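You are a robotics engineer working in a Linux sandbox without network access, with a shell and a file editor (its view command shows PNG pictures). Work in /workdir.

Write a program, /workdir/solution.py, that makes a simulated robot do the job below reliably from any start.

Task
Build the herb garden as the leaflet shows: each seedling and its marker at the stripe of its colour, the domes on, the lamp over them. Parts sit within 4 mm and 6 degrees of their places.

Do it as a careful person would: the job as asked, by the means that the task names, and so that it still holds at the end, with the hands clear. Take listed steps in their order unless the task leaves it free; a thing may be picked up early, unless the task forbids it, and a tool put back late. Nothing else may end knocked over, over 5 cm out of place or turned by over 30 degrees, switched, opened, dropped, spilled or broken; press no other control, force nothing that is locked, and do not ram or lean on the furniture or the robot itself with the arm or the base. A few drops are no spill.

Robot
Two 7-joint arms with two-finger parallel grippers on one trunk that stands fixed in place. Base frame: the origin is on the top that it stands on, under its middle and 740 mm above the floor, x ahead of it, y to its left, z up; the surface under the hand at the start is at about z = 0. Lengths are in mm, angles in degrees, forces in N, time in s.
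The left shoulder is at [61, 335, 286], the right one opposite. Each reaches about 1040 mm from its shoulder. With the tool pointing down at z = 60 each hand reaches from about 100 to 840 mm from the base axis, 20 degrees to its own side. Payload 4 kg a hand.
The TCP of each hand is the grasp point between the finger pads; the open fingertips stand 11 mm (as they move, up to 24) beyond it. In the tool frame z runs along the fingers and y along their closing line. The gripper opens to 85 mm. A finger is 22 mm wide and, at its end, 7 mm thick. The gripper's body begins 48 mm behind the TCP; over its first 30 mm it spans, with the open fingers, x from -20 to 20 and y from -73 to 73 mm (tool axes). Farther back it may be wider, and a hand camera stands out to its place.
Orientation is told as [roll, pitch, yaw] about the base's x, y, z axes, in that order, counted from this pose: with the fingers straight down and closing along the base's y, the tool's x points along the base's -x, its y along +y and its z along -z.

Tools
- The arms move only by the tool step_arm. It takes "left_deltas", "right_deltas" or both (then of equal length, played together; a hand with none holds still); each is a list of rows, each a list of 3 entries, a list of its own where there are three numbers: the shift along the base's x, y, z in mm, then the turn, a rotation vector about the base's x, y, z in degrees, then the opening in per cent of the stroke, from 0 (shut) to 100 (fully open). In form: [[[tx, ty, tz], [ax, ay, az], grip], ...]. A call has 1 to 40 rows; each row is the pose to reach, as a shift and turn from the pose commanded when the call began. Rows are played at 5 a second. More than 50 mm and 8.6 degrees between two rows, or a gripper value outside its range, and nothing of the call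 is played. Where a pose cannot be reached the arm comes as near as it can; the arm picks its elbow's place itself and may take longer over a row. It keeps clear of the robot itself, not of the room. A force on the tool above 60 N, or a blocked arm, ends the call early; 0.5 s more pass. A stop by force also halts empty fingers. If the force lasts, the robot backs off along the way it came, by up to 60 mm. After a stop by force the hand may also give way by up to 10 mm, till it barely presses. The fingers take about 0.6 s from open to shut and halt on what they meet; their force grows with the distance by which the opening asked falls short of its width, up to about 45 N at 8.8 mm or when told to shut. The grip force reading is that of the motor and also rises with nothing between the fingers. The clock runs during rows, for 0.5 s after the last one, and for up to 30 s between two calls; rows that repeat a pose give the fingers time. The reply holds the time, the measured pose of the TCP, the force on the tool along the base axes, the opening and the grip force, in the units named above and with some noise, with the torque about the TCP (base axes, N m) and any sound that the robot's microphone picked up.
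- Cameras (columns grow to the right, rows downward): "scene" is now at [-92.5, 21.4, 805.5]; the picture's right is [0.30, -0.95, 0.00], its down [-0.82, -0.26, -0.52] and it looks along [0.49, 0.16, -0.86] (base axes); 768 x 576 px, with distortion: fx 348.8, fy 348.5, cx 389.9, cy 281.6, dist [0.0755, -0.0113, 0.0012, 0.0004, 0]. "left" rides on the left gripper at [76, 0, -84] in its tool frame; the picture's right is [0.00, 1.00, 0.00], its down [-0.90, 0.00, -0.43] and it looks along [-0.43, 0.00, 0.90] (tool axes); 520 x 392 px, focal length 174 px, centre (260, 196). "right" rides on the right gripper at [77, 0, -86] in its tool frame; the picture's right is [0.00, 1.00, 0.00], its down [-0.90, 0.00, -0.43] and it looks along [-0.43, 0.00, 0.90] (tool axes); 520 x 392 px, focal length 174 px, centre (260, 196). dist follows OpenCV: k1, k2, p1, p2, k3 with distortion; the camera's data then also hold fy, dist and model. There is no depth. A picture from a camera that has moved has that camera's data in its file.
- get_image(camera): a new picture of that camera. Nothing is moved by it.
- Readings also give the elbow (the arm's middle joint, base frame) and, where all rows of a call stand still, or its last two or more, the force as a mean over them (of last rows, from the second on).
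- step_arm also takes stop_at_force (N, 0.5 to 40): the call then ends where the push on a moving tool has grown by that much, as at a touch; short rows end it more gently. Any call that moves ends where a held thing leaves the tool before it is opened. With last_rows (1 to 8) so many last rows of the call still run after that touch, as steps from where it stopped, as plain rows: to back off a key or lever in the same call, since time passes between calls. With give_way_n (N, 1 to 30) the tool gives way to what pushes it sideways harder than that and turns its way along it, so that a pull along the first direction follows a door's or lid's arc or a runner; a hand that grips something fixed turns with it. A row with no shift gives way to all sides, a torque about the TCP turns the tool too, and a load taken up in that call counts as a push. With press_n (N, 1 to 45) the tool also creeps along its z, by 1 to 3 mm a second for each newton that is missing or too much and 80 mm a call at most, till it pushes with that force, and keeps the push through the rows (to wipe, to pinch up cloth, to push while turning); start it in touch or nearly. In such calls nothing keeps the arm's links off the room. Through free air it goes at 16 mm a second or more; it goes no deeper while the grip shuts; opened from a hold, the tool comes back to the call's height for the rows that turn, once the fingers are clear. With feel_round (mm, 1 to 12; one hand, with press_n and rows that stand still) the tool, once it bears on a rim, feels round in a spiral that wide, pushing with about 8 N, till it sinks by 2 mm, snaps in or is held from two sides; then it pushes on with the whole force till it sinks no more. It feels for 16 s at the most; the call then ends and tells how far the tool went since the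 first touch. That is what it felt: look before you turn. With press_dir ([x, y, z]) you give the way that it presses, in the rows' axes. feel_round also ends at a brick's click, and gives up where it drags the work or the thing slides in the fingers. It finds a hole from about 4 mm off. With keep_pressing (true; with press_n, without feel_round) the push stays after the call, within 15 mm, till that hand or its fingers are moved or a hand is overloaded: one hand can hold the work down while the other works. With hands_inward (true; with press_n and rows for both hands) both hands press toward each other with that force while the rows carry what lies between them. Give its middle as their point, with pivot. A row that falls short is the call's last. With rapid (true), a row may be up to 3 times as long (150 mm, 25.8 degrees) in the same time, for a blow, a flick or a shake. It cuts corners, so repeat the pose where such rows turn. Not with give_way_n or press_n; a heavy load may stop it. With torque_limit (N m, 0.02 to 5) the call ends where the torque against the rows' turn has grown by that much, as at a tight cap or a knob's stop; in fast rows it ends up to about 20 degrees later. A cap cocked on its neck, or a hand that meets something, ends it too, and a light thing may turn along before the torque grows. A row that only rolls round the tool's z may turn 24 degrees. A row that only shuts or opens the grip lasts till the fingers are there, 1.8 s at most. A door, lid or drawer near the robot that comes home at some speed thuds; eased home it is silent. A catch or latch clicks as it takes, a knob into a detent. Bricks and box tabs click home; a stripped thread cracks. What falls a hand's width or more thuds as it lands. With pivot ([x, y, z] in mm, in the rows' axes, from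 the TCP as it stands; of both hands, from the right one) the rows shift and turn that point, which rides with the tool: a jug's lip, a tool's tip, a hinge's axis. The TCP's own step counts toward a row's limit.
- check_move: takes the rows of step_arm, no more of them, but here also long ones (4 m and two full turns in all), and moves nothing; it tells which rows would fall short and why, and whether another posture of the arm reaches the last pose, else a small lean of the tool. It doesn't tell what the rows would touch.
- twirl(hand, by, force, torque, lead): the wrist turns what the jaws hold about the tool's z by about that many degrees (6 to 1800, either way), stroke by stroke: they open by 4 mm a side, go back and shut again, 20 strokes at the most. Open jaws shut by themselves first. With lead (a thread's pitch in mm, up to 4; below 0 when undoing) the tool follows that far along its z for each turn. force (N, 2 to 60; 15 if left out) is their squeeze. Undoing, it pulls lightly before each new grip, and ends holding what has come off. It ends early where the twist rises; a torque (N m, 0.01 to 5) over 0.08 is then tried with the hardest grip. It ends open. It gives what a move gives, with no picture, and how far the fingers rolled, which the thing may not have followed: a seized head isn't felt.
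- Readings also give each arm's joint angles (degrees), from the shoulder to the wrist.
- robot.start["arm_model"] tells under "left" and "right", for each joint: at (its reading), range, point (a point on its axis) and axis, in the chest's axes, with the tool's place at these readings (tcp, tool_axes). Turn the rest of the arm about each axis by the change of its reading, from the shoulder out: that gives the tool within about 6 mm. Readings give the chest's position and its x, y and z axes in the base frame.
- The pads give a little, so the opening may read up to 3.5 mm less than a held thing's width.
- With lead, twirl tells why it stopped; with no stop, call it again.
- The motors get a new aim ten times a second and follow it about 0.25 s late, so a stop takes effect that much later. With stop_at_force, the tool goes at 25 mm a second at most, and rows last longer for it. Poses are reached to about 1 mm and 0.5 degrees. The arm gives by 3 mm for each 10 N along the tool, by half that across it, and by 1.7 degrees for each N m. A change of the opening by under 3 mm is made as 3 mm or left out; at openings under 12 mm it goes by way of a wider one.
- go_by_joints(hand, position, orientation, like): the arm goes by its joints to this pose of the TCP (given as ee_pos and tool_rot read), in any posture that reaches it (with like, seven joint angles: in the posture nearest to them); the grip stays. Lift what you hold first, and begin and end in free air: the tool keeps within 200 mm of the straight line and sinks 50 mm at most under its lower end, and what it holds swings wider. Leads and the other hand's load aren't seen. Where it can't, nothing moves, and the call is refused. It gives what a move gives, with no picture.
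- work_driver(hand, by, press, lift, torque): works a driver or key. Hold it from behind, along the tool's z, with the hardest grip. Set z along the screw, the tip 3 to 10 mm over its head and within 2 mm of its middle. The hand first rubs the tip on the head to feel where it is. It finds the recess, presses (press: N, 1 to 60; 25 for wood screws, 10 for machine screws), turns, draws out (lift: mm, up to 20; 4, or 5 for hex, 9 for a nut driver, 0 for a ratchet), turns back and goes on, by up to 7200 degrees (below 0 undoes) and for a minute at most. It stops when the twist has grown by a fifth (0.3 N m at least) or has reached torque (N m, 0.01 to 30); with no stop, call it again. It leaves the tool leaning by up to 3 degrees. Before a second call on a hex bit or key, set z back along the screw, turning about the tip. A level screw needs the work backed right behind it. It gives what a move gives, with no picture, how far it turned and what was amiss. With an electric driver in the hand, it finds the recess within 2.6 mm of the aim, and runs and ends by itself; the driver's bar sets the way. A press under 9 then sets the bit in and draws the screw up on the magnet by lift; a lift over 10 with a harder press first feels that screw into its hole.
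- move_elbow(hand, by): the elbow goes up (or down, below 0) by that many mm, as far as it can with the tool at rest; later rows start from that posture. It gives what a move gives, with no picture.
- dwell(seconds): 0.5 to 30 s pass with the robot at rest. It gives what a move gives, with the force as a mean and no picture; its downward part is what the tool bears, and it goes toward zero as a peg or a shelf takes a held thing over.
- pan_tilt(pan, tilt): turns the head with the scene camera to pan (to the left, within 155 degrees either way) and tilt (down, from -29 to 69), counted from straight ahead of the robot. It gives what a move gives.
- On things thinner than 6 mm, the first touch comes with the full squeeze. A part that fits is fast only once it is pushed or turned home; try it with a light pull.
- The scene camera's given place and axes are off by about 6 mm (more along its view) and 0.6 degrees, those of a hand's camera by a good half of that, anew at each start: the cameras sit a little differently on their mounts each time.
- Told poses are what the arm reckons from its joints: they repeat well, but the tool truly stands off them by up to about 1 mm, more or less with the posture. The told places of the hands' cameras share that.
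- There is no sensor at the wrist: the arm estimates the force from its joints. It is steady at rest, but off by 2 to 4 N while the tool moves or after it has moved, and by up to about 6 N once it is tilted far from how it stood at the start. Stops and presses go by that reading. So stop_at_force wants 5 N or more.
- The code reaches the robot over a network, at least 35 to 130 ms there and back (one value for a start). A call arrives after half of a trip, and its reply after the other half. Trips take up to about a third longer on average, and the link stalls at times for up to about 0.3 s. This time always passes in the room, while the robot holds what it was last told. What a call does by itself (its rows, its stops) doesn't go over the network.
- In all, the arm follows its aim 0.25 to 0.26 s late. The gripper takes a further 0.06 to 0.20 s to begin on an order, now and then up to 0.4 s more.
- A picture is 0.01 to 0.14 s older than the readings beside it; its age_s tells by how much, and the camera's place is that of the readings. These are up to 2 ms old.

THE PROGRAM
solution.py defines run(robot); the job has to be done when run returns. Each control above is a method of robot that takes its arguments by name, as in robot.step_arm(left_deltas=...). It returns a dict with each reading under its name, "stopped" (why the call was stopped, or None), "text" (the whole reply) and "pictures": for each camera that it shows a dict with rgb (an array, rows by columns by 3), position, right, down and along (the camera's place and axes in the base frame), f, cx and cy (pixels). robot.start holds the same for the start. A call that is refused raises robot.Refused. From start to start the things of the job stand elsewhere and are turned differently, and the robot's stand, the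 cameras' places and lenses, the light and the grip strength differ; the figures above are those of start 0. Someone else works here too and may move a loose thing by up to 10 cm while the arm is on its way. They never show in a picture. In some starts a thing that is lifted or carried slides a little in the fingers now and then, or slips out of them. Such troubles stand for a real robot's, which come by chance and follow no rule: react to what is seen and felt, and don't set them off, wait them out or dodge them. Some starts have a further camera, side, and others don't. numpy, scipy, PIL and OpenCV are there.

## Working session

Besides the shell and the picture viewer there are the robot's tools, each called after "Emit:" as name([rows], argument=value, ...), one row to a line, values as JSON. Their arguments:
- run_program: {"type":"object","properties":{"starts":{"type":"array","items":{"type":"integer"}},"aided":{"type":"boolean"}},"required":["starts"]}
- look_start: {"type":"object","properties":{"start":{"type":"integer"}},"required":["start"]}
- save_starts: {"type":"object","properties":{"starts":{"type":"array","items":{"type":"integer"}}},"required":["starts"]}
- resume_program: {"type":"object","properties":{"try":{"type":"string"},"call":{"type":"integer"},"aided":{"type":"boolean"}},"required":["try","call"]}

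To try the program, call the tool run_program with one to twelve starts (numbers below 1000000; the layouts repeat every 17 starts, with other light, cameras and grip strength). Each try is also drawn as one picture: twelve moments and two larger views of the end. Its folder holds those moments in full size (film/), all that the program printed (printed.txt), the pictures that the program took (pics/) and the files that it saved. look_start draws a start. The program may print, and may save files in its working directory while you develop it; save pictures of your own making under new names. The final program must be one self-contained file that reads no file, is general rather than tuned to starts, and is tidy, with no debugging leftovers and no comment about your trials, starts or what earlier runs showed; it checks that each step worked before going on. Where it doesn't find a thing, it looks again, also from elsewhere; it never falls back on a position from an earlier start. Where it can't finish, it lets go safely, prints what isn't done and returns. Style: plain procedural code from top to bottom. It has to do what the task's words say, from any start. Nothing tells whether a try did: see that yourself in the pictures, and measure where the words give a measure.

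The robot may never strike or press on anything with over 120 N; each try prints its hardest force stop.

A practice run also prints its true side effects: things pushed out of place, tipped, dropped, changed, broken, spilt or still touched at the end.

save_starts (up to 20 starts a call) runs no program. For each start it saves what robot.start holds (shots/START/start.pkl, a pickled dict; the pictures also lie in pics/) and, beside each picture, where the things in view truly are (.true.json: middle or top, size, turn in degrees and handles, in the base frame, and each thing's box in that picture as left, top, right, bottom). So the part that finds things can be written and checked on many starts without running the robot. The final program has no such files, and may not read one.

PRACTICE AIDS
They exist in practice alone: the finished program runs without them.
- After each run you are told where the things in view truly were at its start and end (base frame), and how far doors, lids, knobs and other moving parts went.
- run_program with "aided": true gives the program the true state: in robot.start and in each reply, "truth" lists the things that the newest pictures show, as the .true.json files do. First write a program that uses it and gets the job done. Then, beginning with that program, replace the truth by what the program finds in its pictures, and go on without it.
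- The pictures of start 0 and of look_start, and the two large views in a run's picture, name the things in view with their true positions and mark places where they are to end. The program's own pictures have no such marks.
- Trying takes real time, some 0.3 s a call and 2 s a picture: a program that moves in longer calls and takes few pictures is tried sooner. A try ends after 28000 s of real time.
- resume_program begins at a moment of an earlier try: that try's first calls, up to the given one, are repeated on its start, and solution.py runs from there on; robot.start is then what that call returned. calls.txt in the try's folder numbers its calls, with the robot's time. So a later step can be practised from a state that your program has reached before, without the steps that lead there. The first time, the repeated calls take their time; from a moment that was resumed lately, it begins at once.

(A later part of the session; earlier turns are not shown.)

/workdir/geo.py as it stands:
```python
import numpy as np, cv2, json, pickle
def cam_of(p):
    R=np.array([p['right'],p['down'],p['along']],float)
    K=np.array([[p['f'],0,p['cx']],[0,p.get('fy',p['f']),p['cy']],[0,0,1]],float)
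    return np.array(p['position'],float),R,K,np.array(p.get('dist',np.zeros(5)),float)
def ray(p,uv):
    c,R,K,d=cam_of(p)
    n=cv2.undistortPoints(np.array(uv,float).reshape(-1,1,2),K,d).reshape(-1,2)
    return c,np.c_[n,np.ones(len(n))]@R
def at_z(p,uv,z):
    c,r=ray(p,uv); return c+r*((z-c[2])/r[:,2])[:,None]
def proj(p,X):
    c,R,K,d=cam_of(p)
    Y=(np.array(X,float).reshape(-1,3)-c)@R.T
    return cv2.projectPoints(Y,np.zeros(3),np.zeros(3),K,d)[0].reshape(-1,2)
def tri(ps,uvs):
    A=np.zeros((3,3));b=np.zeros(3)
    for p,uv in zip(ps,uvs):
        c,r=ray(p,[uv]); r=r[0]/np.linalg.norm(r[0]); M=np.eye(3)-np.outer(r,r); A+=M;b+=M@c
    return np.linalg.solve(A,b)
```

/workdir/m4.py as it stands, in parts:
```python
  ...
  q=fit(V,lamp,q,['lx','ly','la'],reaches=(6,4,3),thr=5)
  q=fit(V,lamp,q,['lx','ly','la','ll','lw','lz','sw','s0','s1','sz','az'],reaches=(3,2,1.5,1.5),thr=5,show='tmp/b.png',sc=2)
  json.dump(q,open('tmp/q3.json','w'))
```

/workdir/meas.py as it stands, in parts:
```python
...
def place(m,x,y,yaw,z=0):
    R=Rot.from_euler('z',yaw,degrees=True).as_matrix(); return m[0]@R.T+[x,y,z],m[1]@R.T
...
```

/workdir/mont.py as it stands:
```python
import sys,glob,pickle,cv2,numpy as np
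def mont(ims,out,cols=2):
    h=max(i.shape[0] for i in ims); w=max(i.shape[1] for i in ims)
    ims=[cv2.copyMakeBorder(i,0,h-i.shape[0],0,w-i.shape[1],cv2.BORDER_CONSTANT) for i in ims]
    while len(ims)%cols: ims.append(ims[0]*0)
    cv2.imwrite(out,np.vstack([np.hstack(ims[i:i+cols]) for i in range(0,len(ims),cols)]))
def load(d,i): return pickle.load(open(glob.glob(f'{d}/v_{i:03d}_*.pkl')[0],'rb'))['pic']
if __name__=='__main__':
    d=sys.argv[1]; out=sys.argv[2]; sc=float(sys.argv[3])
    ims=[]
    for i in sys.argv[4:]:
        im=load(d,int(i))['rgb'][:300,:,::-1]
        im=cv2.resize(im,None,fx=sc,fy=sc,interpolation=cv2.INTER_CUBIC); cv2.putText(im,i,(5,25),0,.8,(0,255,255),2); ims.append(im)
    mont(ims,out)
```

View /workdir/tmp/a.png

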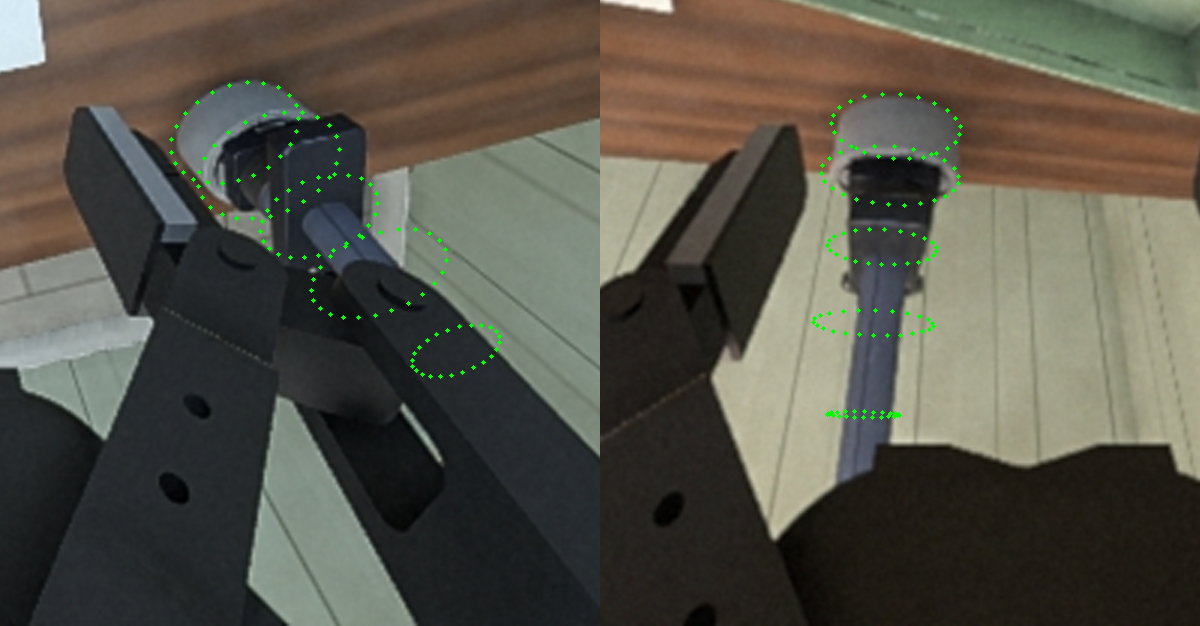

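```bash
mkdir -p /workdir/src && cd /workdir/src && cat > a_frames.py <<'E'
"""Build the herb garden in the order of its leaflet.

The hands' cameras survey the table and calibrate themselves on what they see.
Each part is then looked at, picked up, measured in the fingers, set into its
place under a force guard and checked in a further picture.
Lengths are in mm, angles in degrees, forces in N; poses are 4 x 4 matrices.
"""
import itertools

import cv2
import numpy as np
from scipy import ndimage
from scipy.spatial import ConvexHull
from scipy.spatial.transform import Rotation

HANDS = ("left", "right")
state = {}      # the robot, its last reply, the grips, the camera mounts, the map of the table
parts = {}      # name -> {"model", "pose", "on": the part or hand that carries it}


# ---------------------------------------------------------------- poses

def pose(x=0., y=0., z=0., yaw=0., pitch=0., roll=0.):
    T = np.eye(4)
    T[:3, :3] = Rotation.from_euler("xyz", [roll, pitch, yaw], degrees=True).as_matrix()
    T[:3, 3] = x, y, z
    return T


def twist(step):
    """The pose of a shift and a rotation vector."""
    T = np.eye(4)
    T[:3, :3] = Rotation.from_rotvec(step[3:], degrees=True).as_matrix()
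    T[:3, 3] = step[:3]
    return T


def difference(A, B):
    """The shift and the rotation vector that lead from pose A to pose B, in base axes."""
    turn = Rotation.from_matrix(B[:3, :3] @ A[:3, :3].T).as_rotvec(degrees=True)
    return np.r_[B[:3, 3] - A[:3, 3], turn]


def displaced(T, step):
    """A pose after a shift and a turn about its own origin, both in base axes."""
    moved = twist(np.r_[step, 0., 0., 0.][:6])
    moved[:3, :3] = moved[:3, :3] @ T[:3, :3]
    moved[:3, 3] += T[:3, 3]
    return moved


def raised(T, height):
    return displaced(T, [0., 0., height])


def inverse(T):
    return np.linalg.inv(T)


def apply(T, points):
    return np.asarray(points, float) @ T[:3, :3].T + T[:3, 3]


def norm(vectors):
    return np.linalg.norm(vectors, axis=-1)


def unit(vectors):
    return vectors / np.maximum(norm(vectors), 1e-9)[..., None]


def bearing(vector):
    return np.degrees(np.arctan2(vector[1], vector[0]))


def wrap(angle):
    return (angle + 180.) % 360. - 180.


def tilt(T):
    return np.degrees(np.arccos(np.clip(T[2, 2], -1., 1.)))


E
cat > b_models.py <<'E'
# ---------------------------------------------------------------- shapes
# A model is a list of convex pieces. A row of a piece's "edges" holds a point, the edge's
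# direction, the normals of the two faces that meet there and the radius of its rounding.

def edge_rows(points, along, normal_a, normal_b, rounding=0.):
    columns = [np.broadcast_to(v, np.shape(points)) for v in (points, along, normal_a, normal_b)]
    return np.hstack(columns + [np.full((len(points), 1), rounding)])


def stations(a, b):
    """Points spread between a and b, clear of both ends."""
    count = int(np.ceil(norm(b - a) ** 0.7 * 0.7))
    return a + np.outer((np.arange(count) + 0.75) / (count + 0.5), b - a)


def spokes(count):
    angles = np.arange(count) * 2 * np.pi / count
    return np.c_[np.cos(angles), np.sin(angles), np.zeros(count)]


def convex(corners, colour, edges, **more):
    planes = np.unique(ConvexHull(corners).equations.round(4), axis=0)
    middle = (corners.min(0) + corners.max(0)) / 2
    return dict(corners=corners, planes=planes, middle=middle, radius=norm(corners - middle).max(),
                colour=colour, edges=np.vstack(edges), **more)


def box(x, y, z, colour=None, rounding=0.):
    low, high = np.sort(np.array([x, y, z], float)).T
    middle, half, axes = (low + high) / 2, (high - low) / 2 - rounding, np.eye(3)
    edges = []
    for axis, sign_a, sign_b in itertools.product(range(3), (-1, 1), (-1, 1)):
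        a, b = sign_a * axes[axis - 1], sign_b * axes[axis - 2]
        centre, arm = middle + (a + b) * half, axes[axis] * half
        edges.append(edge_rows(stations(centre - arm, centre + arm), axes[axis], a, b, rounding))
    return convex(np.array(list(itertools.product(x, y, z)), float), colour, edges)


def lathe(profile, colour=None, at=(0., 0.), rounding=0.):
    """A round piece from its (radius, height) profile, bottom first."""
    profile, foot, up = np.array(profile, float), np.r_[at, 0.], np.array([0., 0., 1.])
    slopes = unit(np.diff(profile, axis=0))
    normals = np.vstack([[0., -1.], slopes[:, ::-1] * [1, -1], [0., 1.]])
    out, edges = spokes(int(profile[:, 0].max() * 1.2) + 12), []
    for (radius, z), below, above in zip(profile, normals, normals[1:]):
        edges.append(edge_rows(foot + radius * out + z * up, np.cross(up, out),
                               below[0] * out + below[1] * up, above[0] * out + above[1] * up, rounding))
    corners = np.vstack([foot + radius * spokes(14) + z * up for radius, z in profile])
    return convex(corners, colour, edges, profile=profile, foot=foot)


def mark(corners, colour=None):
    """An outline on a level face that looks up: a hole, a slot or a stripe."""
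    corners, up = np.array(corners, float), [0., 0., 1.]
    sides = zip(corners, np.roll(corners, -1, axis=0))
    if len(corners) > 4:
        edges = [edge_rows(corners, unit(np.roll(corners, -1, axis=0) - np.roll(corners, 1, axis=0)), up, up)]
    else:
        edges = [edge_rows(stations(a, b), unit(b - a), up, up) for a, b in sides]
    return dict(corners=corners, middle=corners.mean(0), colour=colour, edges=np.vstack(edges))


def round_mark(x, y, z, radius, colour=None):
    return mark(np.array([x, y, z]) + radius * spokes(int(radius * 1.2) + 12), colour)


def square_mark(x, y, z, length, width):
    return mark([(x + i * length / 2, y + j * width / 2, z) for i, j in ((-1, -1), (1, -1), (1, 1), (-1, 1))])


def solids(model):
    return [piece for piece in model if "planes" in piece]


# ---------------------------------------------------------------- the kit
# Each part's origin lies in the middle of its underside; the tank's socket is on its +y side.

HERBS = {"basil": "red", "thyme": "purple", "chives": "yellow"}
STATIONS = (-80., 0., 80.)              # x of the deck's holes, stripes and slots
HOLE_Y, STRIPE_Y, SLOT_Y = 12., -27.6, -42.
RING, SOCKET_Y, LAMP_ARM = (118., 36.), 74.3, 62.
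RACK_SLOTS, RACK_POST = (-52., 0., 52.), -102.


def seedling_model(colour):
    return [lathe([(19, 33), (19, 58)], colour), lathe([(14.6, 0), (19, 33)]),
            round_mark(0, 0, 58, 16.1, "other"), dict(lathe([(7, 58), (15, 72), (13, 81)]), edges=None)]


def marker_model(colour):
    return [box((-17, 17), (-2, 2), (24.5, 50), colour), box((-17, 17), (-5, 5), (22, 24.5), colour),
            box((-6.5, 6.5), (-1.5, 1.5), (0, 22), colour)]


def post_model(x=0., z=0.):
    return [box((x - 7, x + 7), (-7, 7), (z, z + 190), "wood", 1.)]


def rack_model():
    return [box((-127, 83), (-25, 25), (0, 30), "wood")]


MODELS = {
    "tank": [box((-140, 140), (side * 58.3, side * 62.3), (0, 62), "green", 1.8) for side in (-1, 1)]
    + [box((side * 136, side * 140), (-62.3, 62.3), (0, 62), "green", 1.8) for side in (-1, 1)]
    + [dict(box((-138, 138), (-60, 60), (0, 4), "green"), edges=None),
       box((-12.4, 12.4), (SOCKET_Y - 12.4, SOCKET_Y + 12.4), (0, 56.5), "green"),
       square_mark(0, SOCKET_Y, 56.5, 15, 15),
       lathe([(16, 4), (16, 25)], "green", RING), round_mark(*RING, 25, 13.6)],
    "deck": [box((-135, 135), (-57.5, 57.5), (0, 6), "white"), round_mark(*RING, 6, 5.6)]
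    + [box((x - 3, x + 3), (-51, -21), (6, 22), "white", 1.) for x in (-40, 40)]
    + [round_mark(x, HOLE_Y, 6, 24, "other") for x in STATIONS]
    + [square_mark(x, STRIPE_Y, 6, 34, 10) for x in STATIONS]
    + [square_mark(x, SLOT_Y, 6, 15.2, 4.3) for x in STATIONS],
    "float": [lathe([(12.5, 0), (12.5, 16)], "white"), lathe([(3.5, 16), (3.5, 74)], "orange")],
    "pot": [lathe([(18.7, 0), (23.5, 38)], "clay"), lathe([(28, 38), (28, 41)], "clay"),
            lathe([(23.5, 41), (23.5, 52)], "clay"), round_mark(0, 0, 52, 20)],
    "dome": [lathe([(28.3, 0), (28.3, 44), (26, 51), (22.6, 55), (17, 59)], "clear", rounding=0.01)],
    "lamp": [box((-110, 110), (-16, 16), (0, 25), "green", 3.5),
             box((-12.4, 12.4), (14, LAMP_ARM - 12.4), (13, 25), "green"),
             box((-12.4, 12.4), (LAMP_ARM - 12.4, LAMP_ARM + 12.4), (0, 25), "green")],
    "post": post_model(),
    "rack": rack_model(),
    "full rack": rack_model() + post_model(RACK_POST, 6.)
    + [box((x - 17, x + 17), (-2, 2), (32.5, 58)) for x in RACK_SLOTS],
    "robot": [lathe([(54, 0), (54, 58)]), box((-55, 48), (-32, 32), (58, 115)), lathe([(18, 115), (18, 900)]),
              lathe([(48, 0), (48, 330)], at=(60, 330)), lathe([(48, 0), (48, 330)], at=(60, -330))],
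}
MODELS.update({herb + " seedling": seedling_model(colour) for herb, colour in HERBS.items()})
MODELS.update({herb + " marker": marker_model(colour) for herb, colour in HERBS.items()})


# ---------------------------------------------------------------- the robot's build

SHOULDER = {"left": np.array([60., 330., 286.]), "right": np.array([60., -330., 286.])}
SIDE = {"left": 1, "right": -1}
JOINT_SIGNS = {"left": np.array([-1, 1, 1, 1, 1, 1, 1]), "right": np.array([1, 1, -1, 1, -1, 1, -1])}
UPPER_ARM, FOREARM, HAND_LENGTH = 421., 314.5, 309.5
TOLD_DOWN = np.diag([-1., 1., -1., 1.])     # the tool's axes where its orientation reads zero
CAMERA_AHEAD = np.diag([1., -1., -1., 1.])  # fingers down, the camera on the +x side
STROKE = 85.


def fingertip(width):
    """How far the fingertips stand beyond the TCP at this opening."""
    return np.sqrt(57.15 ** 2 - (width / 2 - 5.5) ** 2) - 32.8


def finger_spans(width):
    """The x, y and z spans in the tool frame of both pads and of the links behind them."""
    tip, gap = fingertip(width), width / 2
    pad = [((-11, 11), (gap, gap + 7.5), (tip - 38, tip)), ((-11, 11), (gap + 7, gap + 14), (tip - 45, tip - 7))]
    links = [((-20, 20), (gap + 2, gap + 26), (-48, tip - 42)), ((-20, 20), (0, 58 + width * 0.18), (-95, -48))]
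    return [[(x, (side * y[0], side * y[1]), z) for x, y, z in spans for side in (-1, 1)] for spans in (pad, links)]


HAND_BODY = [((-40, 40), (-38, 38), (-140, -75)), ((-62, -30), (-20, 20), (-140, -87)),
             ((52, 105), (-28, 28), (-140, -82)), ((-46, 85), (-48, 48), (-190, -140))]


def skin(spans, spacing):
    """Points on the faces of boxes."""
    points = []
    for span in spans:
        axes = [np.linspace(a, b, int(np.ceil(abs(b - a) / spacing)) + 1) for a, b in span]
        grid = np.stack(np.meshgrid(*axes, indexing="ij"), -1)
        shell = np.ones(grid.shape[:3], bool)
        shell[1:-1, 1:-1, 1:-1] = False
        points.append(grid[shell])
    return np.vstack(points)


def posture(hand, T):
    """The joint angles with the elbow up, and the elbow's and the wrist's place."""
    wrist = T[:3, 3] - HAND_LENGTH * T[:3, 2]
    arm = wrist - SHOULDER[hand]
    span, azimuth = norm(arm), bearing(arm)
    fold = np.clip((span ** 2 - UPPER_ARM ** 2 - FOREARM ** 2) / (2 * UPPER_ARM * FOREARM), -1., 1.)
    bend = np.arccos(fold)
    lift = np.arccos(arm[2] / span) - np.arctan2(FOREARM * np.sin(bend), UPPER_ARM + FOREARM * fold)
    elbow = SHOULDER[hand] + UPPER_ARM * np.r_[unit(arm[:2]) * np.sin(lift), np.cos(lift)]
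    local = pose(yaw=azimuth, pitch=np.degrees(lift + bend))[:3, :3].T @ T[:3, :3]
    roll, nod = bearing(local[:, 2]), np.degrees(np.arccos(np.clip(local[2, 2], -1., 1.)))
    spin = bearing(-pose(yaw=roll, pitch=nod)[:3, :3].T @ local[:, 0])
    angles = np.array([azimuth, np.degrees(lift), 0., np.degrees(bend), roll, nod, spin])
    return angles * JOINT_SIGNS[hand], elbow, wrist


def strain(hand, T):
    """A cost for nearing the joints' limits and the wrist's straight pose; over 100 is out of reach."""
    q = posture(hand, T)[0]
    margins = np.array([150 - abs(q[0]), 142 - q[3], (q[3] - 18) * 0.5, 80 - abs(q[4]), q[5] - 8, 114 - q[5],
                        (165 - abs(q[6])) * 0.5])
    return float(np.sum(np.clip(1 - margins / 15, 0, None) ** 2 * 12 + (margins < 0) * 100))


def to_polar(hand, T):
    """The wrist's azimuth and radius round the shoulder, the TCP's height, the tool's heading and leans."""
    arm = T[:3, 3] - HAND_LENGTH * T[:3, 2] - SHOULDER[hand]
    roll, pitch, yaw = Rotation.from_matrix((T @ CAMERA_AHEAD)[:3, :3]).as_euler("xyz", degrees=True)
    return np.array([bearing(arm), norm(arm[:2]), T[2, 3], wrap(yaw - bearing(arm)), pitch, roll])


def from_polar(hand, polar):
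    azimuth, radius, z, heading, pitch, roll = polar
    T = pose(z=z, yaw=azimuth + heading, pitch=pitch, roll=roll) @ CAMERA_AHEAD
    T[:2, 3] = SHOULDER[hand][:2] + radius * pose(yaw=azimuth)[:2, 0] + HAND_LENGTH * T[:2, 2]
    return T


E
cat > ../tmp/collect.py <<'E'
import pickle
def tool(hand):
    r=state["reply"]; roll,pitch,yaw=r[hand+"_tool_rot"]
    return pose(*r[hand+"_ee_pos"],yaw,pitch,roll)@TOLD_DOWN
def jgo(hand,T):
    e=Rotation.from_matrix((T@TOLD_DOWN)[:3,:3]).as_euler("xyz",degrees=True)
    q=posture(hand,T)[0]
    state["reply"]=r=state["robot"].go_by_joints(hand=hand,position=list(T[:3,3]),orientation=list(e),like=list(q))
    print('J',hand,r['t'],difference(T,tool(hand)).round(1),q.round(),r[hand+'_joint angles'],r['stopped'])
def pgo(hand,T):
    A=tool(hand); a,b=to_polar(hand,A),to_polar(hand,T)
    for n in range(1,41):
        P=[from_polar(hand,a+(b-a)*i/n) for i in range(n+1)]
        d=np.array([difference(x,y) for x,y in zip(P,P[1:])])
        if norm(d[:,:3]).max()<46 and norm(d[:,3:]).max()<8.2: break
    rows=[[list(difference(A,p)[:3]),list(difference(A,p)[3:]),100] for p in P[1:]+P[-1:]]
    state["reply"]=r=state["robot"].step_arm(**{hand+"_deltas":rows})
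    print('P',hand,r['t'],difference(T,tool(hand)).round(1),posture(hand,T)[0].round(),r[hand+'_joint angles'],r['stopped'])
def run(robot):
    state.update(robot=robot,reply=robot.start); out=[]
    def snap(hand):
        p=robot.get_image(camera=hand)['pictures'][hand]
        out.append(dict(hand=hand,pic=p,tool=tool(hand),width=state['reply'][hand+'_grip_width']))
    home=lambda h: from_polar(h,[0,290,330,0,0,0])
    for hand in sorted(HANDS,key=lambda h:SIDE[h]*tool(h)[1,3]): jgo(hand,home(hand))
    tank=[t for t in robot.start['truth'] if 'tank' in t['name']][0]['centre']
    for hand in HANDS:
        s=SIDE[hand]
        for u in ([0,330,330,-s*100,0,0],[-s*40,400,330,0,0,0],[-s*15,450,330,s*100,0,0]):
            pgo(hand,from_polar(hand,u)); snap(hand)
        if s*tank[1]>-50:
            pgo(hand,from_polar(hand,[s*35,400,330,s*20,0,0])); snap(hand)
        if s*tank[1]>-130:
            T=pose(tank[0],tank[1],330); u=to_polar(hand,T@CAMERA_AHEAD); u[1]=max(u[1],290); u[3]=s*70; pgo(hand,from_polar(hand,u)); u[2]=215; pgo(hand,from_polar(hand,u)); snap(hand)
            u[3]=-s*70; pgo(hand,from_polar(hand,u)); snap(hand); u[2]=330; pgo(hand,from_polar(hand,u))
        pgo(hand,home(hand))
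    pickle.dump(dict(views=out,start={k:v for k,v in robot.start.items() if k!='pictures'},pics={h:{k:v for k,v in robot.start['pictures'][h].items() if k!='rgb'} for h in HANDS}),open('survey.pkl','wb'))
E
cd /workdir; cat src/a_frames.py src/b_models.py tmp/collect.py > solution.py; python3 -c "
import time;t=time.time()
from solution import *
print(time.time()-t)
for k,m in MODELS.items(): print(k,sum(len(p['edges']) for p in m if p['edges'] is not None),[len(p['planes']) for p in solids(m)])
for u in ([0,290,330,0,0,0],[40,400,330,100,0,0],[-30,400,60,-50,25,0]):
    T=from_polar('right',u); print(to_polar('right',T).round(1),posture('right',T)[0].round(),strain('right',T),T[:3,3])
print([round(fingertip(w),1) for w in(0,11,38,47,57,85)])
"
```

```text
0.34474849700927734
tank 894 [6, 6, 6, 6, 6, 6, 16]
deck 614 [6, 6, 6]
float 86 [16, 16]
pot 286 [16, 16, 16]
dome 225 [58]
lamp 336 [6, 6, 6]
post 144 [6]
rack 196 [6]
full rack 556 [6, 6, 6, 6, 6]
robot 666 [16, 6, 16, 16, 16]
basil seedling 167 [16, 16, 30]
thyme seedling 167 [16, 16, 30]
chives seedling 167 [16, 16, 30]
basil marker 188 [6, 6, 6]
thyme marker 188 [6, 6, 6]
chives marker 188 [6, 6, 6]
[  0. 290. 330.   0.   0.   0.] [  0.  -2.  -0. 105.  -0.  78.  -0.] 0.0 [ 350. -330.  330.]
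[ 40. 400. 330. 100.   0.   0.] [ 40.  12.  -0.  88.  -0.  79. 100.] 0.0 [366.41777725 -72.88495613 330.        ]
[-30. 400.  60. -50.  25.   0.] [-30.  37.  -0. 115. -26.  47. -29.] 0.0 [ 383.69691875 -401.18679925   60.        ]
[np.float64(24.1), np.float64(24.4), np.float64(22.7), np.float64(21.4), np.float64(19.5), np.float64(10.8)]
```

Emit:
run_program(starts=[0,3,5], aided=true)

```text
start 0: the program ran to its end; ended at 57 s after 24 calls; force stops 0; side effects: none; picture: runs/008_start0/film.png
truly, at the start (base frame, mm): herb garden tank middle [329.0, 195.0, 31.0], turned -85.0 degrees; water level float middle [375.0, 372.0, 37.0], turned 75.0 degrees; planting deck middle [162.0, 507.0, 11.0], turned 168.0 degrees; wick pot middle [335.0, -16.0, 26.0], turned -165.0 degrees; basil seedling middle [281.0, -123.0, 40.0], turned -97.0 degrees; basil marker middle [475.0, 458.0, 33.0], turned -99.0 degrees; seedling dome middle [500.0, 11.0, 30.0], turned 72.0 degrees; wick pot middle [154.0, -2.0, 26.0], turned -74.0 degrees; thyme seedling middle [372.0, -147.0, 40.0], turned -106.0 degrees; thyme marker middle [490.0, 561.0, 33.0], turned -99.0 degrees; seedling dome middle [464.0, -124.0, 30.0], turned 57.0 degrees; wick pot middle [310.0, -288.0, 26.0], turned 147.0 degrees; chives seedling middle [405.0, -19.0, 40.0], turned 175.0 degrees; chives marker middle [483.0, 510.0, 33.0], turned -99.0 degrees; seedling dome middle [575.0, -165.0, 30.0], turned 86.0 degrees; lamp post middle [498.0, 610.0, 101.0], turned -99.0 degrees
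truly, at the end (base frame, mm): herb garden tank middle [329.0, 195.0, 31.0], turned -85.0 degrees; water level float middle [375.0, 372.0, 37.0], turned 75.0 degrees; planting deck middle [162.0, 507.0, 11.0], turned 168.0 degrees; wick pot middle [335.0, -16.0, 26.0], turned -165.0 degrees; basil seedling middle [281.0, -123.0, 40.0], turned -97.0 degrees; basil marker middle [475.0, 458.0, 33.0], turned -99.0 degrees; seedling dome middle [500.0, 11.0, 30.0], turned 72.0 degrees; wick pot middle [154.0, -2.0, 26.0], turned -74.0 degrees; thyme seedling middle [372.0, -147.0, 40.0], turned -106.0 degrees; thyme marker middle [490.0, 561.0, 33.0], turned -99.0 degrees; seedling dome middle [464.0, -124.0, 30.0], turned 57.0 degrees; wick pot middle [310.0, -288.0, 26.0], turned 147.0 degrees; chives seedling middle [405.0, -19.0, 40.0], turned 175.0 degrees; chives marker middle [483.0, 510.0, 33.0], turned -99.0 degrees; seedling dome middle [575.0, -165.0, 30.0], turned 86.0 degrees; lamp post middle [498.0, 610.0, 101.0], turned -99.0 degrees
J right 7.3 [-0.2 -0.1 -0.1  0.1 -0.2  0.1] [  0.  -2.  -0. 105.  -0.  78.  -0.] [12.0, -2.9, 11.8, 105.1, 0.5, 77.5, -0.2] None
J left 15.8 [-0.3  0.   0.1  0.   0.   0.1] [ -0.  -2.   0. 105.   0.  78.   0.] [11.3, -2.7, 11.0, 104.9, 0.5, 77.8, -0.4] None
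P left 19.3 [ 0.1  0.4  0.4  0.2 -0.   0.1] [ -0.   3.   0.  99.   0.  78. 100.] [10.0, 2.8, 10.7, 99.4, -0.4, 77.8, 100.7] None
P left 22.0 [-0.3 -0.3 -0.5  0.1 -0.1 -0.2] [40. 12.  0. 88. -0. 79. -0.] [70.4, 13.8, 39.5, 89.1, -8.8, 80.2, 9.9] None
P left 26.3 [ 0.6 -0.1 -0.1  0.1 -0.2 -0. ] [  15.   19.    0.   79.    0.   82. -100.] [56.7, 29.5, 70.0, 80.4, -27.6, 88.6, -73.8] None
P left 29.2 [-0.5 -0.3 -0.2  0.2  0.1  0.1] [-35.  12.   0.  88.   0.  79. -20.] [11.4, 18.4, 63.9, 89.7, -16.4, 82.2, -1.7] None
P left 32.2 [ 0.2  0.3  0.4 -0.1  0.1 -0.1] [ 27.  -1.   0. 103.   0.  78. -70.] [67.9, -2.4, 40.3, 104.1, 1.5, 77.8, -71.1] None
P left 33.8 [ 0.   0.5 -0.1  0.1 -0.2 -0. ] [ 27.   6.   0. 119.   0.  55. -70.] [67.7, 6.3, 45.8, 120.3, -5.4, 55.3, -62.4] None
P left 38.3 [ 0.2 -0.4 -0.2  0.2 -0.2  0.2] [ 27.   6.   0. 119.   0.  55.  70.] [50.8, 5.7, 26.3, 119.8, -2.7, 55.0, 73.4] None
P left 39.9 [ 0.1 -0.2  0.2  0.   0.2 -0.1] [ 27.  -1.   0. 103.   0.  78.  70.] [51.0, -1.5, 24.1, 103.6, 0.5, 77.9, 69.8] None
P left 43.2 [ 0.1 -0.2  0.5 -0.1 -0.3 -0. ] [ -0.  -2.   0. 105.   0.  78.   0.] [41.2, -4.6, 38.6, 105.7, 2.9, 77.7, -3.4] None
P right 46.7 [ 0.5 -0.2  0.2 -0.1 -0.  -0.2] [  0.   3.  -0.  99.  -0.  78. 100.] [10.6, 2.8, 11.6, 99.4, -0.5, 77.8, 100.9] None
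P right 49.3 [-1.5  0.6 -0.5 -0.1  0.2  0.1] [40. 12. -0. 88. -0. 79. -0.] [71.4, 14.1, 40.8, 89.1, -9.2, 80.5, 10.3] None
P right 53.5 [ 1.1 -0.4  0.6 -0.   0.3 -0.1] [  15.   19.   -0.   79.   -0.   82. -100.] [56.2, 30.2, 70.5, 79.7, -28.2, 89.6, -73.3] None
P right 56.7 [ 0.3 -0.4 -0.1  0.5 -0.2 -0.1] [  0.  -2.  -0. 105.  -0.  78.  -0.] [65.0, -8.0, 58.8, 106.1, 6.5, 77.9, -7.8] None

start 3: the program ran to its end; ended at 55 s after 24 calls; force stops 0; side effects: none; picture: runs/008_start3/film.png
truly, at the start (base frame, mm): herb garden tank middle [300.0, -220.0, 31.0], turned 67.0 degrees; water level float middle [480.0, -36.0, 37.0], turned -169.0 degrees; planting deck middle [240.0, 153.0, 11.0], turned -34.0 degrees; wick pot middle [212.0, -455.0, 26.0], turned 44.0 degrees; basil seedling middle [305.0, -490.0, 40.0], turned -180.0 degrees; basil marker middle [446.0, 44.0, 33.0], turned -104.0 degrees; seedling dome middle [480.0, -408.0, 30.0], turned 62.0 degrees; wick pot middle [251.0, -576.0, 26.0], turned -155.0 degrees; thyme seedling middle [390.0, -583.0, 40.0], turned 53.0 degrees; thyme marker middle [471.0, 145.0, 33.0], turned -104.0 degrees; seedling dome middle [535.0, -552.0, 30.0], turned 32.0 degrees; wick pot middle [275.0, -707.0, 26.0], turned 101.0 degrees; chives seedling middle [316.0, -429.0, 40.0], turned -16.0 degrees; chives marker middle [459.0, 95.0, 33.0], turned -104.0 degrees; seedling dome middle [519.0, -715.0, 30.0], turned -163.0 degrees; lamp post middle [484.0, 194.0, 101.0], turned -104.0 degrees
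truly, at the end (base frame, mm): herb garden tank middle [300.0, -220.0, 31.0], turned 67.0 degrees; water level float middle [480.0, -36.0, 37.0], turned -169.0 degrees; planting deck middle [240.0, 153.0, 11.0], turned -34.0 degrees; wick pot middle [212.0, -455.0, 26.0], turned 44.0 degrees; basil seedling middle [305.0, -490.0, 40.0], turned -180.0 degrees; basil marker middle [446.0, 44.0, 33.0], turned -104.0 degrees; seedling dome middle [480.0, -408.0, 30.0], turned 62.0 degrees; wick pot middle [251.0, -576.0, 26.0], turned -155.0 degrees; thyme seedling middle [390.0, -583.0, 40.0], turned 53.0 degrees; thyme marker middle [471.0, 145.0, 33.0], turned -104.0 degrees; seedling dome middle [535.0, -552.0, 30.0], turned 32.0 degrees; wick pot middle [275.0, -707.0, 26.0], turned 101.0 degrees; chives seedling middle [316.0, -429.0, 40.0], turned -16.0 degrees; chives marker middle [459.0, 95.0, 33.0], turned -104.0 degrees; seedling dome middle [519.0, -715.0, 30.0], turned -163.0 degrees; lamp post middle [484.0, 194.0, 101.0], turned -104.0 degrees
J left 7.3 [ 0.   0.3  0.6  0.3  0.1 -0.1] [ -0.  -2.   0. 105.   0.  78.   0.] [6.7, -2.5, 6.4, 104.6, 0.5, 77.9, -0.3] None
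J right 15.2 [ 0.  -0.2  0.3  0.3  0.1  0.1] [  0.  -2.  -0. 105.  -0.  78.  -0.] [9.3, -2.5, 9.4, 104.8, 0.1, 77.9, 0.2] None
P left 18.6 [ 0.3 -0.1 -0.5 -0.   0.4  0.1] [ -0.   3.   0.  99.   0.  78. 100.] [5.6, 3.3, 6.3, 99.0, -0.4, 78.1, 100.6] None
P left 21.1 [-0.6 -0.9  0.   0.2 -0.1  0.1] [40. 12.  0. 88. -0. 79. -0.] [70.1, 13.9, 39.0, 88.9, -8.6, 80.4, 9.4] None
P left 25.2 [0.5 1.3 0.1 0.  0.  0.1] [  15.   19.    0.   79.    0.   82. -100.] [55.6, 28.8, 67.9, 80.2, -26.5, 88.3, -74.7] None
P left 28.3 [-0.3 -0.5 -0.6 -0.2  0.  -0.2] [ -0.  -2.   0. 105.   0.  78.   0.] [60.5, -6.8, 55.2, 106.1, 5.5, 77.9, -6.4] None
P right 31.7 [ 0.2 -0.2 -0.2  0.  -0.1 -0.2] [  0.   3.  -0.  99.  -0.  78. 100.] [8.4, 2.8, 9.2, 99.5, -0.5, 77.6, 100.7] None
P right 34.3 [-0.6  0.7 -0.1 -0.2 -0.3  0.1] [40. 12. -0. 88. -0. 79. -0.] [72.9, 14.1, 42.6, 89.2, -9.4, 80.2, 10.5] None
P right 38.4 [ 0.5 -0.4  0.   0.   0.   0.1] [  15.   19.   -0.   79.   -0.   82. -100.] [56.7, 30.1, 70.9, 80.2, -28.2, 89.2, -73.0] None
P right 41.2 [-0.9  0.4  0.3 -0.1 -0.1 -0.3] [-35.  12.  -0.  88.  -0.  79. -20.] [11.8, 18.6, 64.8, 89.7, -17.0, 82.4, -1.2] None
P right 44.1 [ 0.2 -0.3 -0.3  0.2 -0.4  0.2] [ 25.  -2.  -0. 105.   0.  78. -70.] [68.8, -4.9, 41.2, 105.9, 3.3, 77.4, -73.6] None
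P right 45.5 [ 0.9 -0.1  0.7 -0.1  0.3  0.2] [ 25.   4.  -0. 121.  -0.  55. -70.] [68.1, 5.1, 47.7, 121.4, -4.5, 55.6, -63.2] None
P right 50.1 [-0.3  0.5 -0.6  0.1  0.   0.1] [ 25.   4.  -0. 121.  -0.  55.  70.] [53.1, 4.3, 30.9, 121.5, -2.8, 54.9, 74.1] None
P right 51.5 [-0.5  0.1 -0.1  0.1  0.  -0. ] [ 25.  -2.  -0. 105.   0.  78.  70.] [53.9, -3.6, 27.8, 105.5, 1.6, 77.7, 68.2] None
P right 54.8 [-0.1 -0.9 -0.1  0.   0.4 -0.3] [  0.  -2.  -0. 105.  -0.  78.  -0.] [35.7, -3.6, 34.1, 105.3, 2.0, 78.1, -2.4] None

start 5: the program ran to its end; ended at 71 s after 32 calls; force stops 0; side effects: none; picture: runs/008_start5/film.png
truly, at the start (base frame, mm): herb garden tank middle [237.0, -30.0, 31.0], turned -82.0 degrees; water level float middle [-13.0, 177.0, 37.0], turned -41.0 degrees; planting deck middle [198.0, 281.0, 11.0], turned -92.0 degrees; wick pot middle [360.0, -471.0, 26.0], turned -127.0 degrees; basil seedling middle [211.0, -227.0, 40.0], turned -107.0 degrees; basil marker middle [313.0, 238.0, 33.0], turned -94.0 degrees; seedling dome middle [356.0, -232.0, 30.0], turned 110.0 degrees; wick pot middle [23.0, -427.0, 26.0], turned 83.0 degrees; thyme seedling middle [259.0, -378.0, 40.0], turned 79.0 degrees; thyme marker middle [321.0, 342.0, 33.0], turned -94.0 degrees; seedling dome middle [348.0, -330.0, 30.0], turned -95.0 degrees; wick pot middle [50.0, -204.0, 26.0], turned -77.0 degrees; chives seedling middle [231.0, -310.0, 40.0], turned -53.0 degrees; chives marker middle [317.0, 290.0, 33.0], turned -94.0 degrees; seedling dome middle [472.0, -373.0, 30.0], turned 19.0 degrees; lamp post middle [324.0, 392.0, 101.0], turned -94.0 degrees
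truly, at the end (base frame, mm): herb garden tank middle [237.0, -30.0, 31.0], turned -82.0 degrees; water level float middle [-13.0, 177.0, 37.0], turned -41.0 degrees; planting deck middle [198.0, 281.0, 11.0], turned -92.0 degrees; wick pot middle [360.0, -471.0, 26.0], turned -127.0 degrees; basil seedling middle [211.0, -227.0, 40.0], turned -107.0 degrees; basil marker middle [313.0, 238.0, 33.0], turned -94.0 degrees; seedling dome middle [356.0, -232.0, 30.0], turned 110.0 degrees; wick pot middle [23.0, -427.0, 26.0], turned 83.0 degrees; thyme seedling middle [259.0, -378.0, 40.0], turned 79.0 degrees; thyme marker middle [321.0, 342.0, 33.0], turned -94.0 degrees; seedling dome middle [348.0, -330.0, 30.0], turned -95.0 degrees; wick pot middle [50.0, -204.0, 26.0], turned -77.0 degrees; chives seedling middle [231.0, -310.0, 40.0], turned -53.0 degrees; chives marker middle [317.0, 290.0, 33.0], turned -94.0 degrees; seedling dome middle [472.0, -373.0, 30.0], turned 19.0 degrees; lamp post middle [324.0, 392.0, 101.0], turned -94.0 degrees
 0.] [4.8, -2.6, 4.9, 104.8, 0.1, 77.7, 0.0] None
J right 15.5 [ 0.1  0.2  0.5 -0.1  0.  -0.1] [  0.  -2.  -0. 105.  -0.  78.  -0.] [0.9, -2.4, 1.0, 104.6, 0.1, 77.8, 0.0] None
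P left 18.9 [ 0.  -0.1  0.2  0.1  0.1 -0.2] [ -0.   3.   0.  99.   0.  78. 100.] [4.1, 3.1, 4.5, 99.1, -0.2, 77.9, 100.6] None
P left 21.4 [-0.9  0.  -0.7  0.2 -0.1 -0. ] [40. 12.  0. 88. -0. 79. -0.] [70.8, 13.9, 40.0, 89.1, -8.9, 80.3, 9.9] None
P left 25.4 [ 1.   0.3  0.1 -0.2  0.1  0.1] [  15.   19.    0.   79.    0.   82. -100.] [56.0, 29.6, 69.5, 80.0, -27.7, 89.1, -73.7] None
P left 28.0 [-0.7  0.3  0.4  0.3 -0.5 -0. ] [-35.  12.   0.  88.   0.  79. -20.] [11.2, 17.8, 63.3, 89.9, -16.2, 81.7, -1.7] None
P left 32.1 [-0.2 -0.9 -0.2  0.2  0.1  0. ] [ 64.  13.   0.  88.  -0.  79. -70.] [91.4, 14.0, 36.1, 88.4, -8.3, 80.6, -60.9] None
P left 33.4 [ 1.6  0.5  0.4 -0.   0.3  0. ] [ 64.  18.   0. 103.   0.  59. -70.] [90.0, 20.0, 35.7, 103.5, -13.5, 60.9, -55.4] None
P left 37.9 [-0.4 -0.3  0.2 -0.4  0.1  0. ] [ 64.  18.   0. 103.   0.  59.  70.] [68.3, 17.8, 6.2, 103.2, -2.4, 58.8, 72.7] None
P left 39.3 [-0.7  0.9 -0.5  0.1  0.   0.1] [64. 13.  0. 88. -0. 79. 70.] [67.6, 12.5, 5.0, 88.1, -1.1, 79.7, 71.2] None
P left 43.5 [-0.2 -0.5  0.4 -0.4 -0.1 -0. ] [ -0.  -2.   0. 105.   0.  78.   0.] [34.5, -3.9, 32.9, 105.5, 1.8, 77.7, -2.1] None
P right 46.8 [ 0.2 -0.2 -0.1  0.  -0.1 -0.2] [  0.   3.  -0.  99.  -0.  78. 100.] [0.5, 3.0, 0.9, 99.2, -0.1, 77.7, 100.2] None
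P right 49.3 [-0.7  0.5  0.   0.2  0.1  0.2] [40. 12. -0. 88. -0. 79. -0.] [70.9, 13.9, 40.4, 89.1, -9.3, 80.4, 10.4] None
P right 53.3 [ 0.1 -0.5 -0.4  0.1 -0.2 -0. ] [  15.   19.   -0.   79.   -0.   82. -100.] [56.3, 29.1, 69.2, 80.6, -27.2, 88.3, -74.0] None
P right 56.1 [-0.1 -0.6  0.3 -0.1  0.2 -0.2] [-35.  12.  -0.  88.  -0.  79. -20.] [11.1, 18.7, 63.9, 89.4, -16.7, 82.5, -1.3] None
P right 60.0 [-0.4  0.5  0.  -0.2 -0.3  0.1] [ 59.   6.  -0.  96.  -0.  78. -70.] [87.2, 5.4, 30.9, 97.2, -2.6, 78.1, -66.4] None
P right 61.3 [ 1.1 -0.3 -0.3  0.1  0.2  0. ] [ 59.  12.  -0. 112.  -0.  56. -70.] [86.3, 12.6, 33.2, 112.5, -8.5, 57.2, -59.7] None
P right 65.8 [-0.2 -0.1  0.4 -0.1  0.  -0.1] [ 59.  12.  -0. 112.  -0.  56.  70.] [69.0, 11.7, 11.6, 111.9, -2.7, 56.8, 73.2] None
P right 67.2 [-0.5  0.3  0.2  0.2 -0.1 -0.1] [59.  6. -0. 96. -0. 78. 70.] [68.5, 5.2, 10.1, 96.8, -1.0, 77.9, 71.3] None
P right 71.2 [-0.2 -0.4 -0.7  0.   0.1 -0.1] [  0.  -2.  -0. 105.  -0.  78.  -0.] [36.3, -3.8, 34.4, 105.5, 2.2, 77.8, -2.4] None
```

```bash
ls /workdir/runs
```

```text
002_start1
003_start1
004_start1
005_start1
006_start1
007_start1
008_start0
008_start3
008_start5
```

```bash
cd /workdir; cat > tmp/truth.py <<'E'
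import json,glob,pickle,numpy as np
NAME={'herb garden tank':'tank','water level float':'float','planting deck':'deck','wick pot':'pot','seedling dome':'dome','lamp post':'post','grow lamp head':'lamp'}
CENTRE={'tank':(0,12.3,31),'float':(0,0,37),'deck':(0,0,11),'pot':(0,0,26),'dome':(0,0,29.5),'post':(0,0,95),'lamp':(0,29.2,12.5),'seedling':(0,0,40),'marker':(0,0,25)}
def true_parts(things,pose):
    out=[]
    for t in things:
        k=NAME.get(t['name'],t['name'])
        if k.split()[-1] not in CENTRE: continue
        T=pose(*t['centre'],t['yaw'])@pose(*-np.array(CENTRE[k.split()[-1]]))
        if not any(k==a and np.linalg.norm(T[:3,3]-B[:3,3])<5 for a,B in out): out.append((k,T))
    return out
def layout(s):
    return [t for f in glob.glob(f'/workdir/shots/{s%17}/pics/*.true.json') for t in json.load(open(f))['things']]
E
cat > tmp/colours.py <<'E'
import sys; sys.path[:0]=['/workdir','/workdir/tmp']
exec(open('src/a_frames.py').read()+open('src/b_models.py').read())
from truth import *
from geo import proj
S={}
def add(p,tp,tag):
    im=p['rgb'][:300].astype(np.float32); lab=np.zeros(im.shape[:2],np.uint8); names=['none']; c=np.array(p['position'])
    L=[]
    for k,T in tp:
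        for pc in MODELS[k]:
            if 'planes' not in pc and pc['colour'] is None: continue
            X=apply(T,pc['corners'])
            if ((X-c)@np.array(p['along'])).min()<20: continue
            L.append((norm(X.mean(0)-c)-(0 if 'planes' in pc else 60),X,(pc['colour'] or 'other')+(' m' if 'marker' in k else '')))
    for d,X,col in sorted(L,key=lambda t:-t[0]):
        if col not in names: names.append(col)
        uv=proj(p,X); cv2.fillConvexPoly(lab,cv2.convexHull(np.clip(uv,-3000,3000).round().astype(np.int32)),names.index(col))
    lg=np.log(cv2.GaussianBlur(im,(0,0),.7)+6)
    f=np.stack([lg[...,0]-lg[...,1],lg[...,2]-lg[...,1],lg.mean(2)],-1)
    t=(f[...,0]>.1)&(f[...,0]<.55)&(f[...,1]<.05)&(f[...,1]>-.45)&(lab==0); t[215:]=False
    if t.sum()<5000: return
    m=np.median(f[t],0); S.setdefault('tablemedian',[]).append(m[None]); S.setdefault('table',[]).append((f[t]-m)[::200])
    for i,n in enumerate(names):
        if i==0: continue
        k=cv2.erode((lab==i).astype(np.uint8),np.ones((5,5),np.uint8))>0; k[215:]=False
        if k.sum()>5: v=f[k]-m; S.setdefault(n,[]).append(v[::max(1,len(v)//150)])
for s in range(17):
    st=pickle.load(open(f'shots/{s}/start.pkl','rb')); tp=true_parts(layout(s),pose)
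    for h in HANDS: add(st['pictures'][h],tp,s)
ims=[]
for f in sorted(glob.glob('runs/*/survey.pkl')):
    s=int(f.split('start')[1].split('/')[0]); d=pickle.load(open(f,'rb')); tp=true_parts(layout(s),pose)
    tp.append(('rack',[T for k,T in tp if k=='chives marker'][0]@pose(z=-8)))
    for v in d['views']: add(v['pic'],tp,s)
cols={'table':(120,120,120),'green':(0,200,0),'white':(255,255,255),'clay':(0,100,200),'red':(0,0,255),'purple':(255,0,180),'yellow':(0,255,255),'clear':(255,200,100),'wood':(80,160,200),'orange':(0,140,255)}
A=np.zeros((900,1800,3),np.uint8)
for n,v in S.items():
    v=np.vstack(v); print(n.ljust(12),len(v),*[np.percentile(v[:,i],[2,15,50,85,98]).round(2) for i in range(3)])
    if n in cols:
        for x in v:
            cv2.circle(A,(int(350+x[0]*400),int(400-x[1]*300)),1,cols[n],-1); cv2.circle(A,(int(1250+x[0]*400),int(500-x[2]*300)),1,cols[n],-1)
for k in np.arange(-.8,1.3,.2):
    cv2.putText(A,f'{k:.1f}',(int(350+k*400),890),0,.4,(255,255,255)); cv2.putText(A,f'{k:.1f}',(int(1250+k*400),890),0,.4,(255,255,255))
for k in np.arange(-1.6,1.3,.2):
    cv2.putText(A,f'{k:.1f}',(0,int(400-k*300)),0,.4,(255,255,255)); cv2.putText(A,f'{k:.1f}',(900,int(500-k*300)),0,.4,(255,255,255))
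cv2.imwrite('tmp/a.png',A)
from mont import mont
mont([v['pic']['rgb'][:300,:,::-1] for s in(0,3,5) for v in pickle.load(open(f'runs/008_start{s}/survey.pkl','rb'))['views'][:12]][:24],'tmp/b.png',4)
E
python3 tmp/colours.py
```

```text
tablemedian  64 [0.24 0.26 0.3  0.33 0.34] [-0.27 -0.25 -0.22 -0.19 -0.17] [4.33 4.4  4.52 4.65 4.75]
table        20469 [-0.18 -0.06 -0.    0.04  0.08] [-0.13 -0.07 -0.    0.05  0.1 ] [-0.52 -0.23 -0.    0.23  0.5 ]
clay         6900 [0.01 0.25 0.37 0.44 0.56] [-0.44 -0.3  -0.23 -0.13  0.02] [-1.23 -0.8  -0.36  0.07  0.41]
clear        8101 [-0.37 -0.35 -0.33 -0.29 -0.11] [0.06 0.15 0.18 0.21 0.24] [-0.04  0.32  0.54  0.73  0.89]
other        9950 [-0.66 -0.37 -0.09 -0.02  0.23] [-0.6  -0.28  0.03  0.11  0.39] [-0.8  -0.34  0.05  0.3   0.77]
yellow       2543 [-0.12 -0.05 -0.02 -0.01  0.03] [-1.13 -1.1  -1.02 -0.54  0.02] [-0.8  -0.15  0.08  0.19  0.41]
green        8562 [-0.5  -0.45 -0.38 -0.35 -0.13] [-0.05 -0.01  0.04  0.07  0.09] [-0.35  0.05  0.4   0.66  0.82]
white        7429 [-0.33 -0.3  -0.27 -0.24 -0.05] [0.01 0.15 0.19 0.21 0.24] [0.1  0.72 0.94 1.03 1.11]
purple m     1505 [-0.06 -0.02  0.03  0.08  0.12] [-0.14  0.17  0.45  0.57  0.65] [-0.35 -0.08  0.12  0.32  0.5 ]
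yellow m     1957 [-0.15 -0.07 -0.02  0.02  0.05] [-1.38 -1.07 -0.69 -0.32 -0.16] [-0.4  -0.15  0.17  0.42  0.59]
red m        2154 [-0.04  0.08  0.33  0.49  0.62] [-0.24 -0.15 -0.09 -0.01  0.05] [-0.48 -0.18  0.06  0.34  0.56]
wood         6826 [-0.09 -0.05  0.    0.05  0.09] [-0.41 -0.35 -0.23 -0.13 -0.03] [-0.32 -0.05  0.18  0.53  0.67]
red          2409 [-0.12  0.32  0.64  0.7   0.73] [-0.08 -0.06 -0.02  0.05  0.1 ] [-1.15 -0.56 -0.24 -0.08  0.16]
purple       2454 [-0.15  0.01  0.09  0.1   0.12] [0.09 0.57 0.71 0.75 0.79] [-0.5  -0.12  0.09  0.19  0.32]
orange       413 [-0.23 -0.03  0.05  0.16  0.26] [-0.45 -0.18 -0.04  0.03  0.17] [-0.25 -0.09  0.09  0.34  0.83]
```

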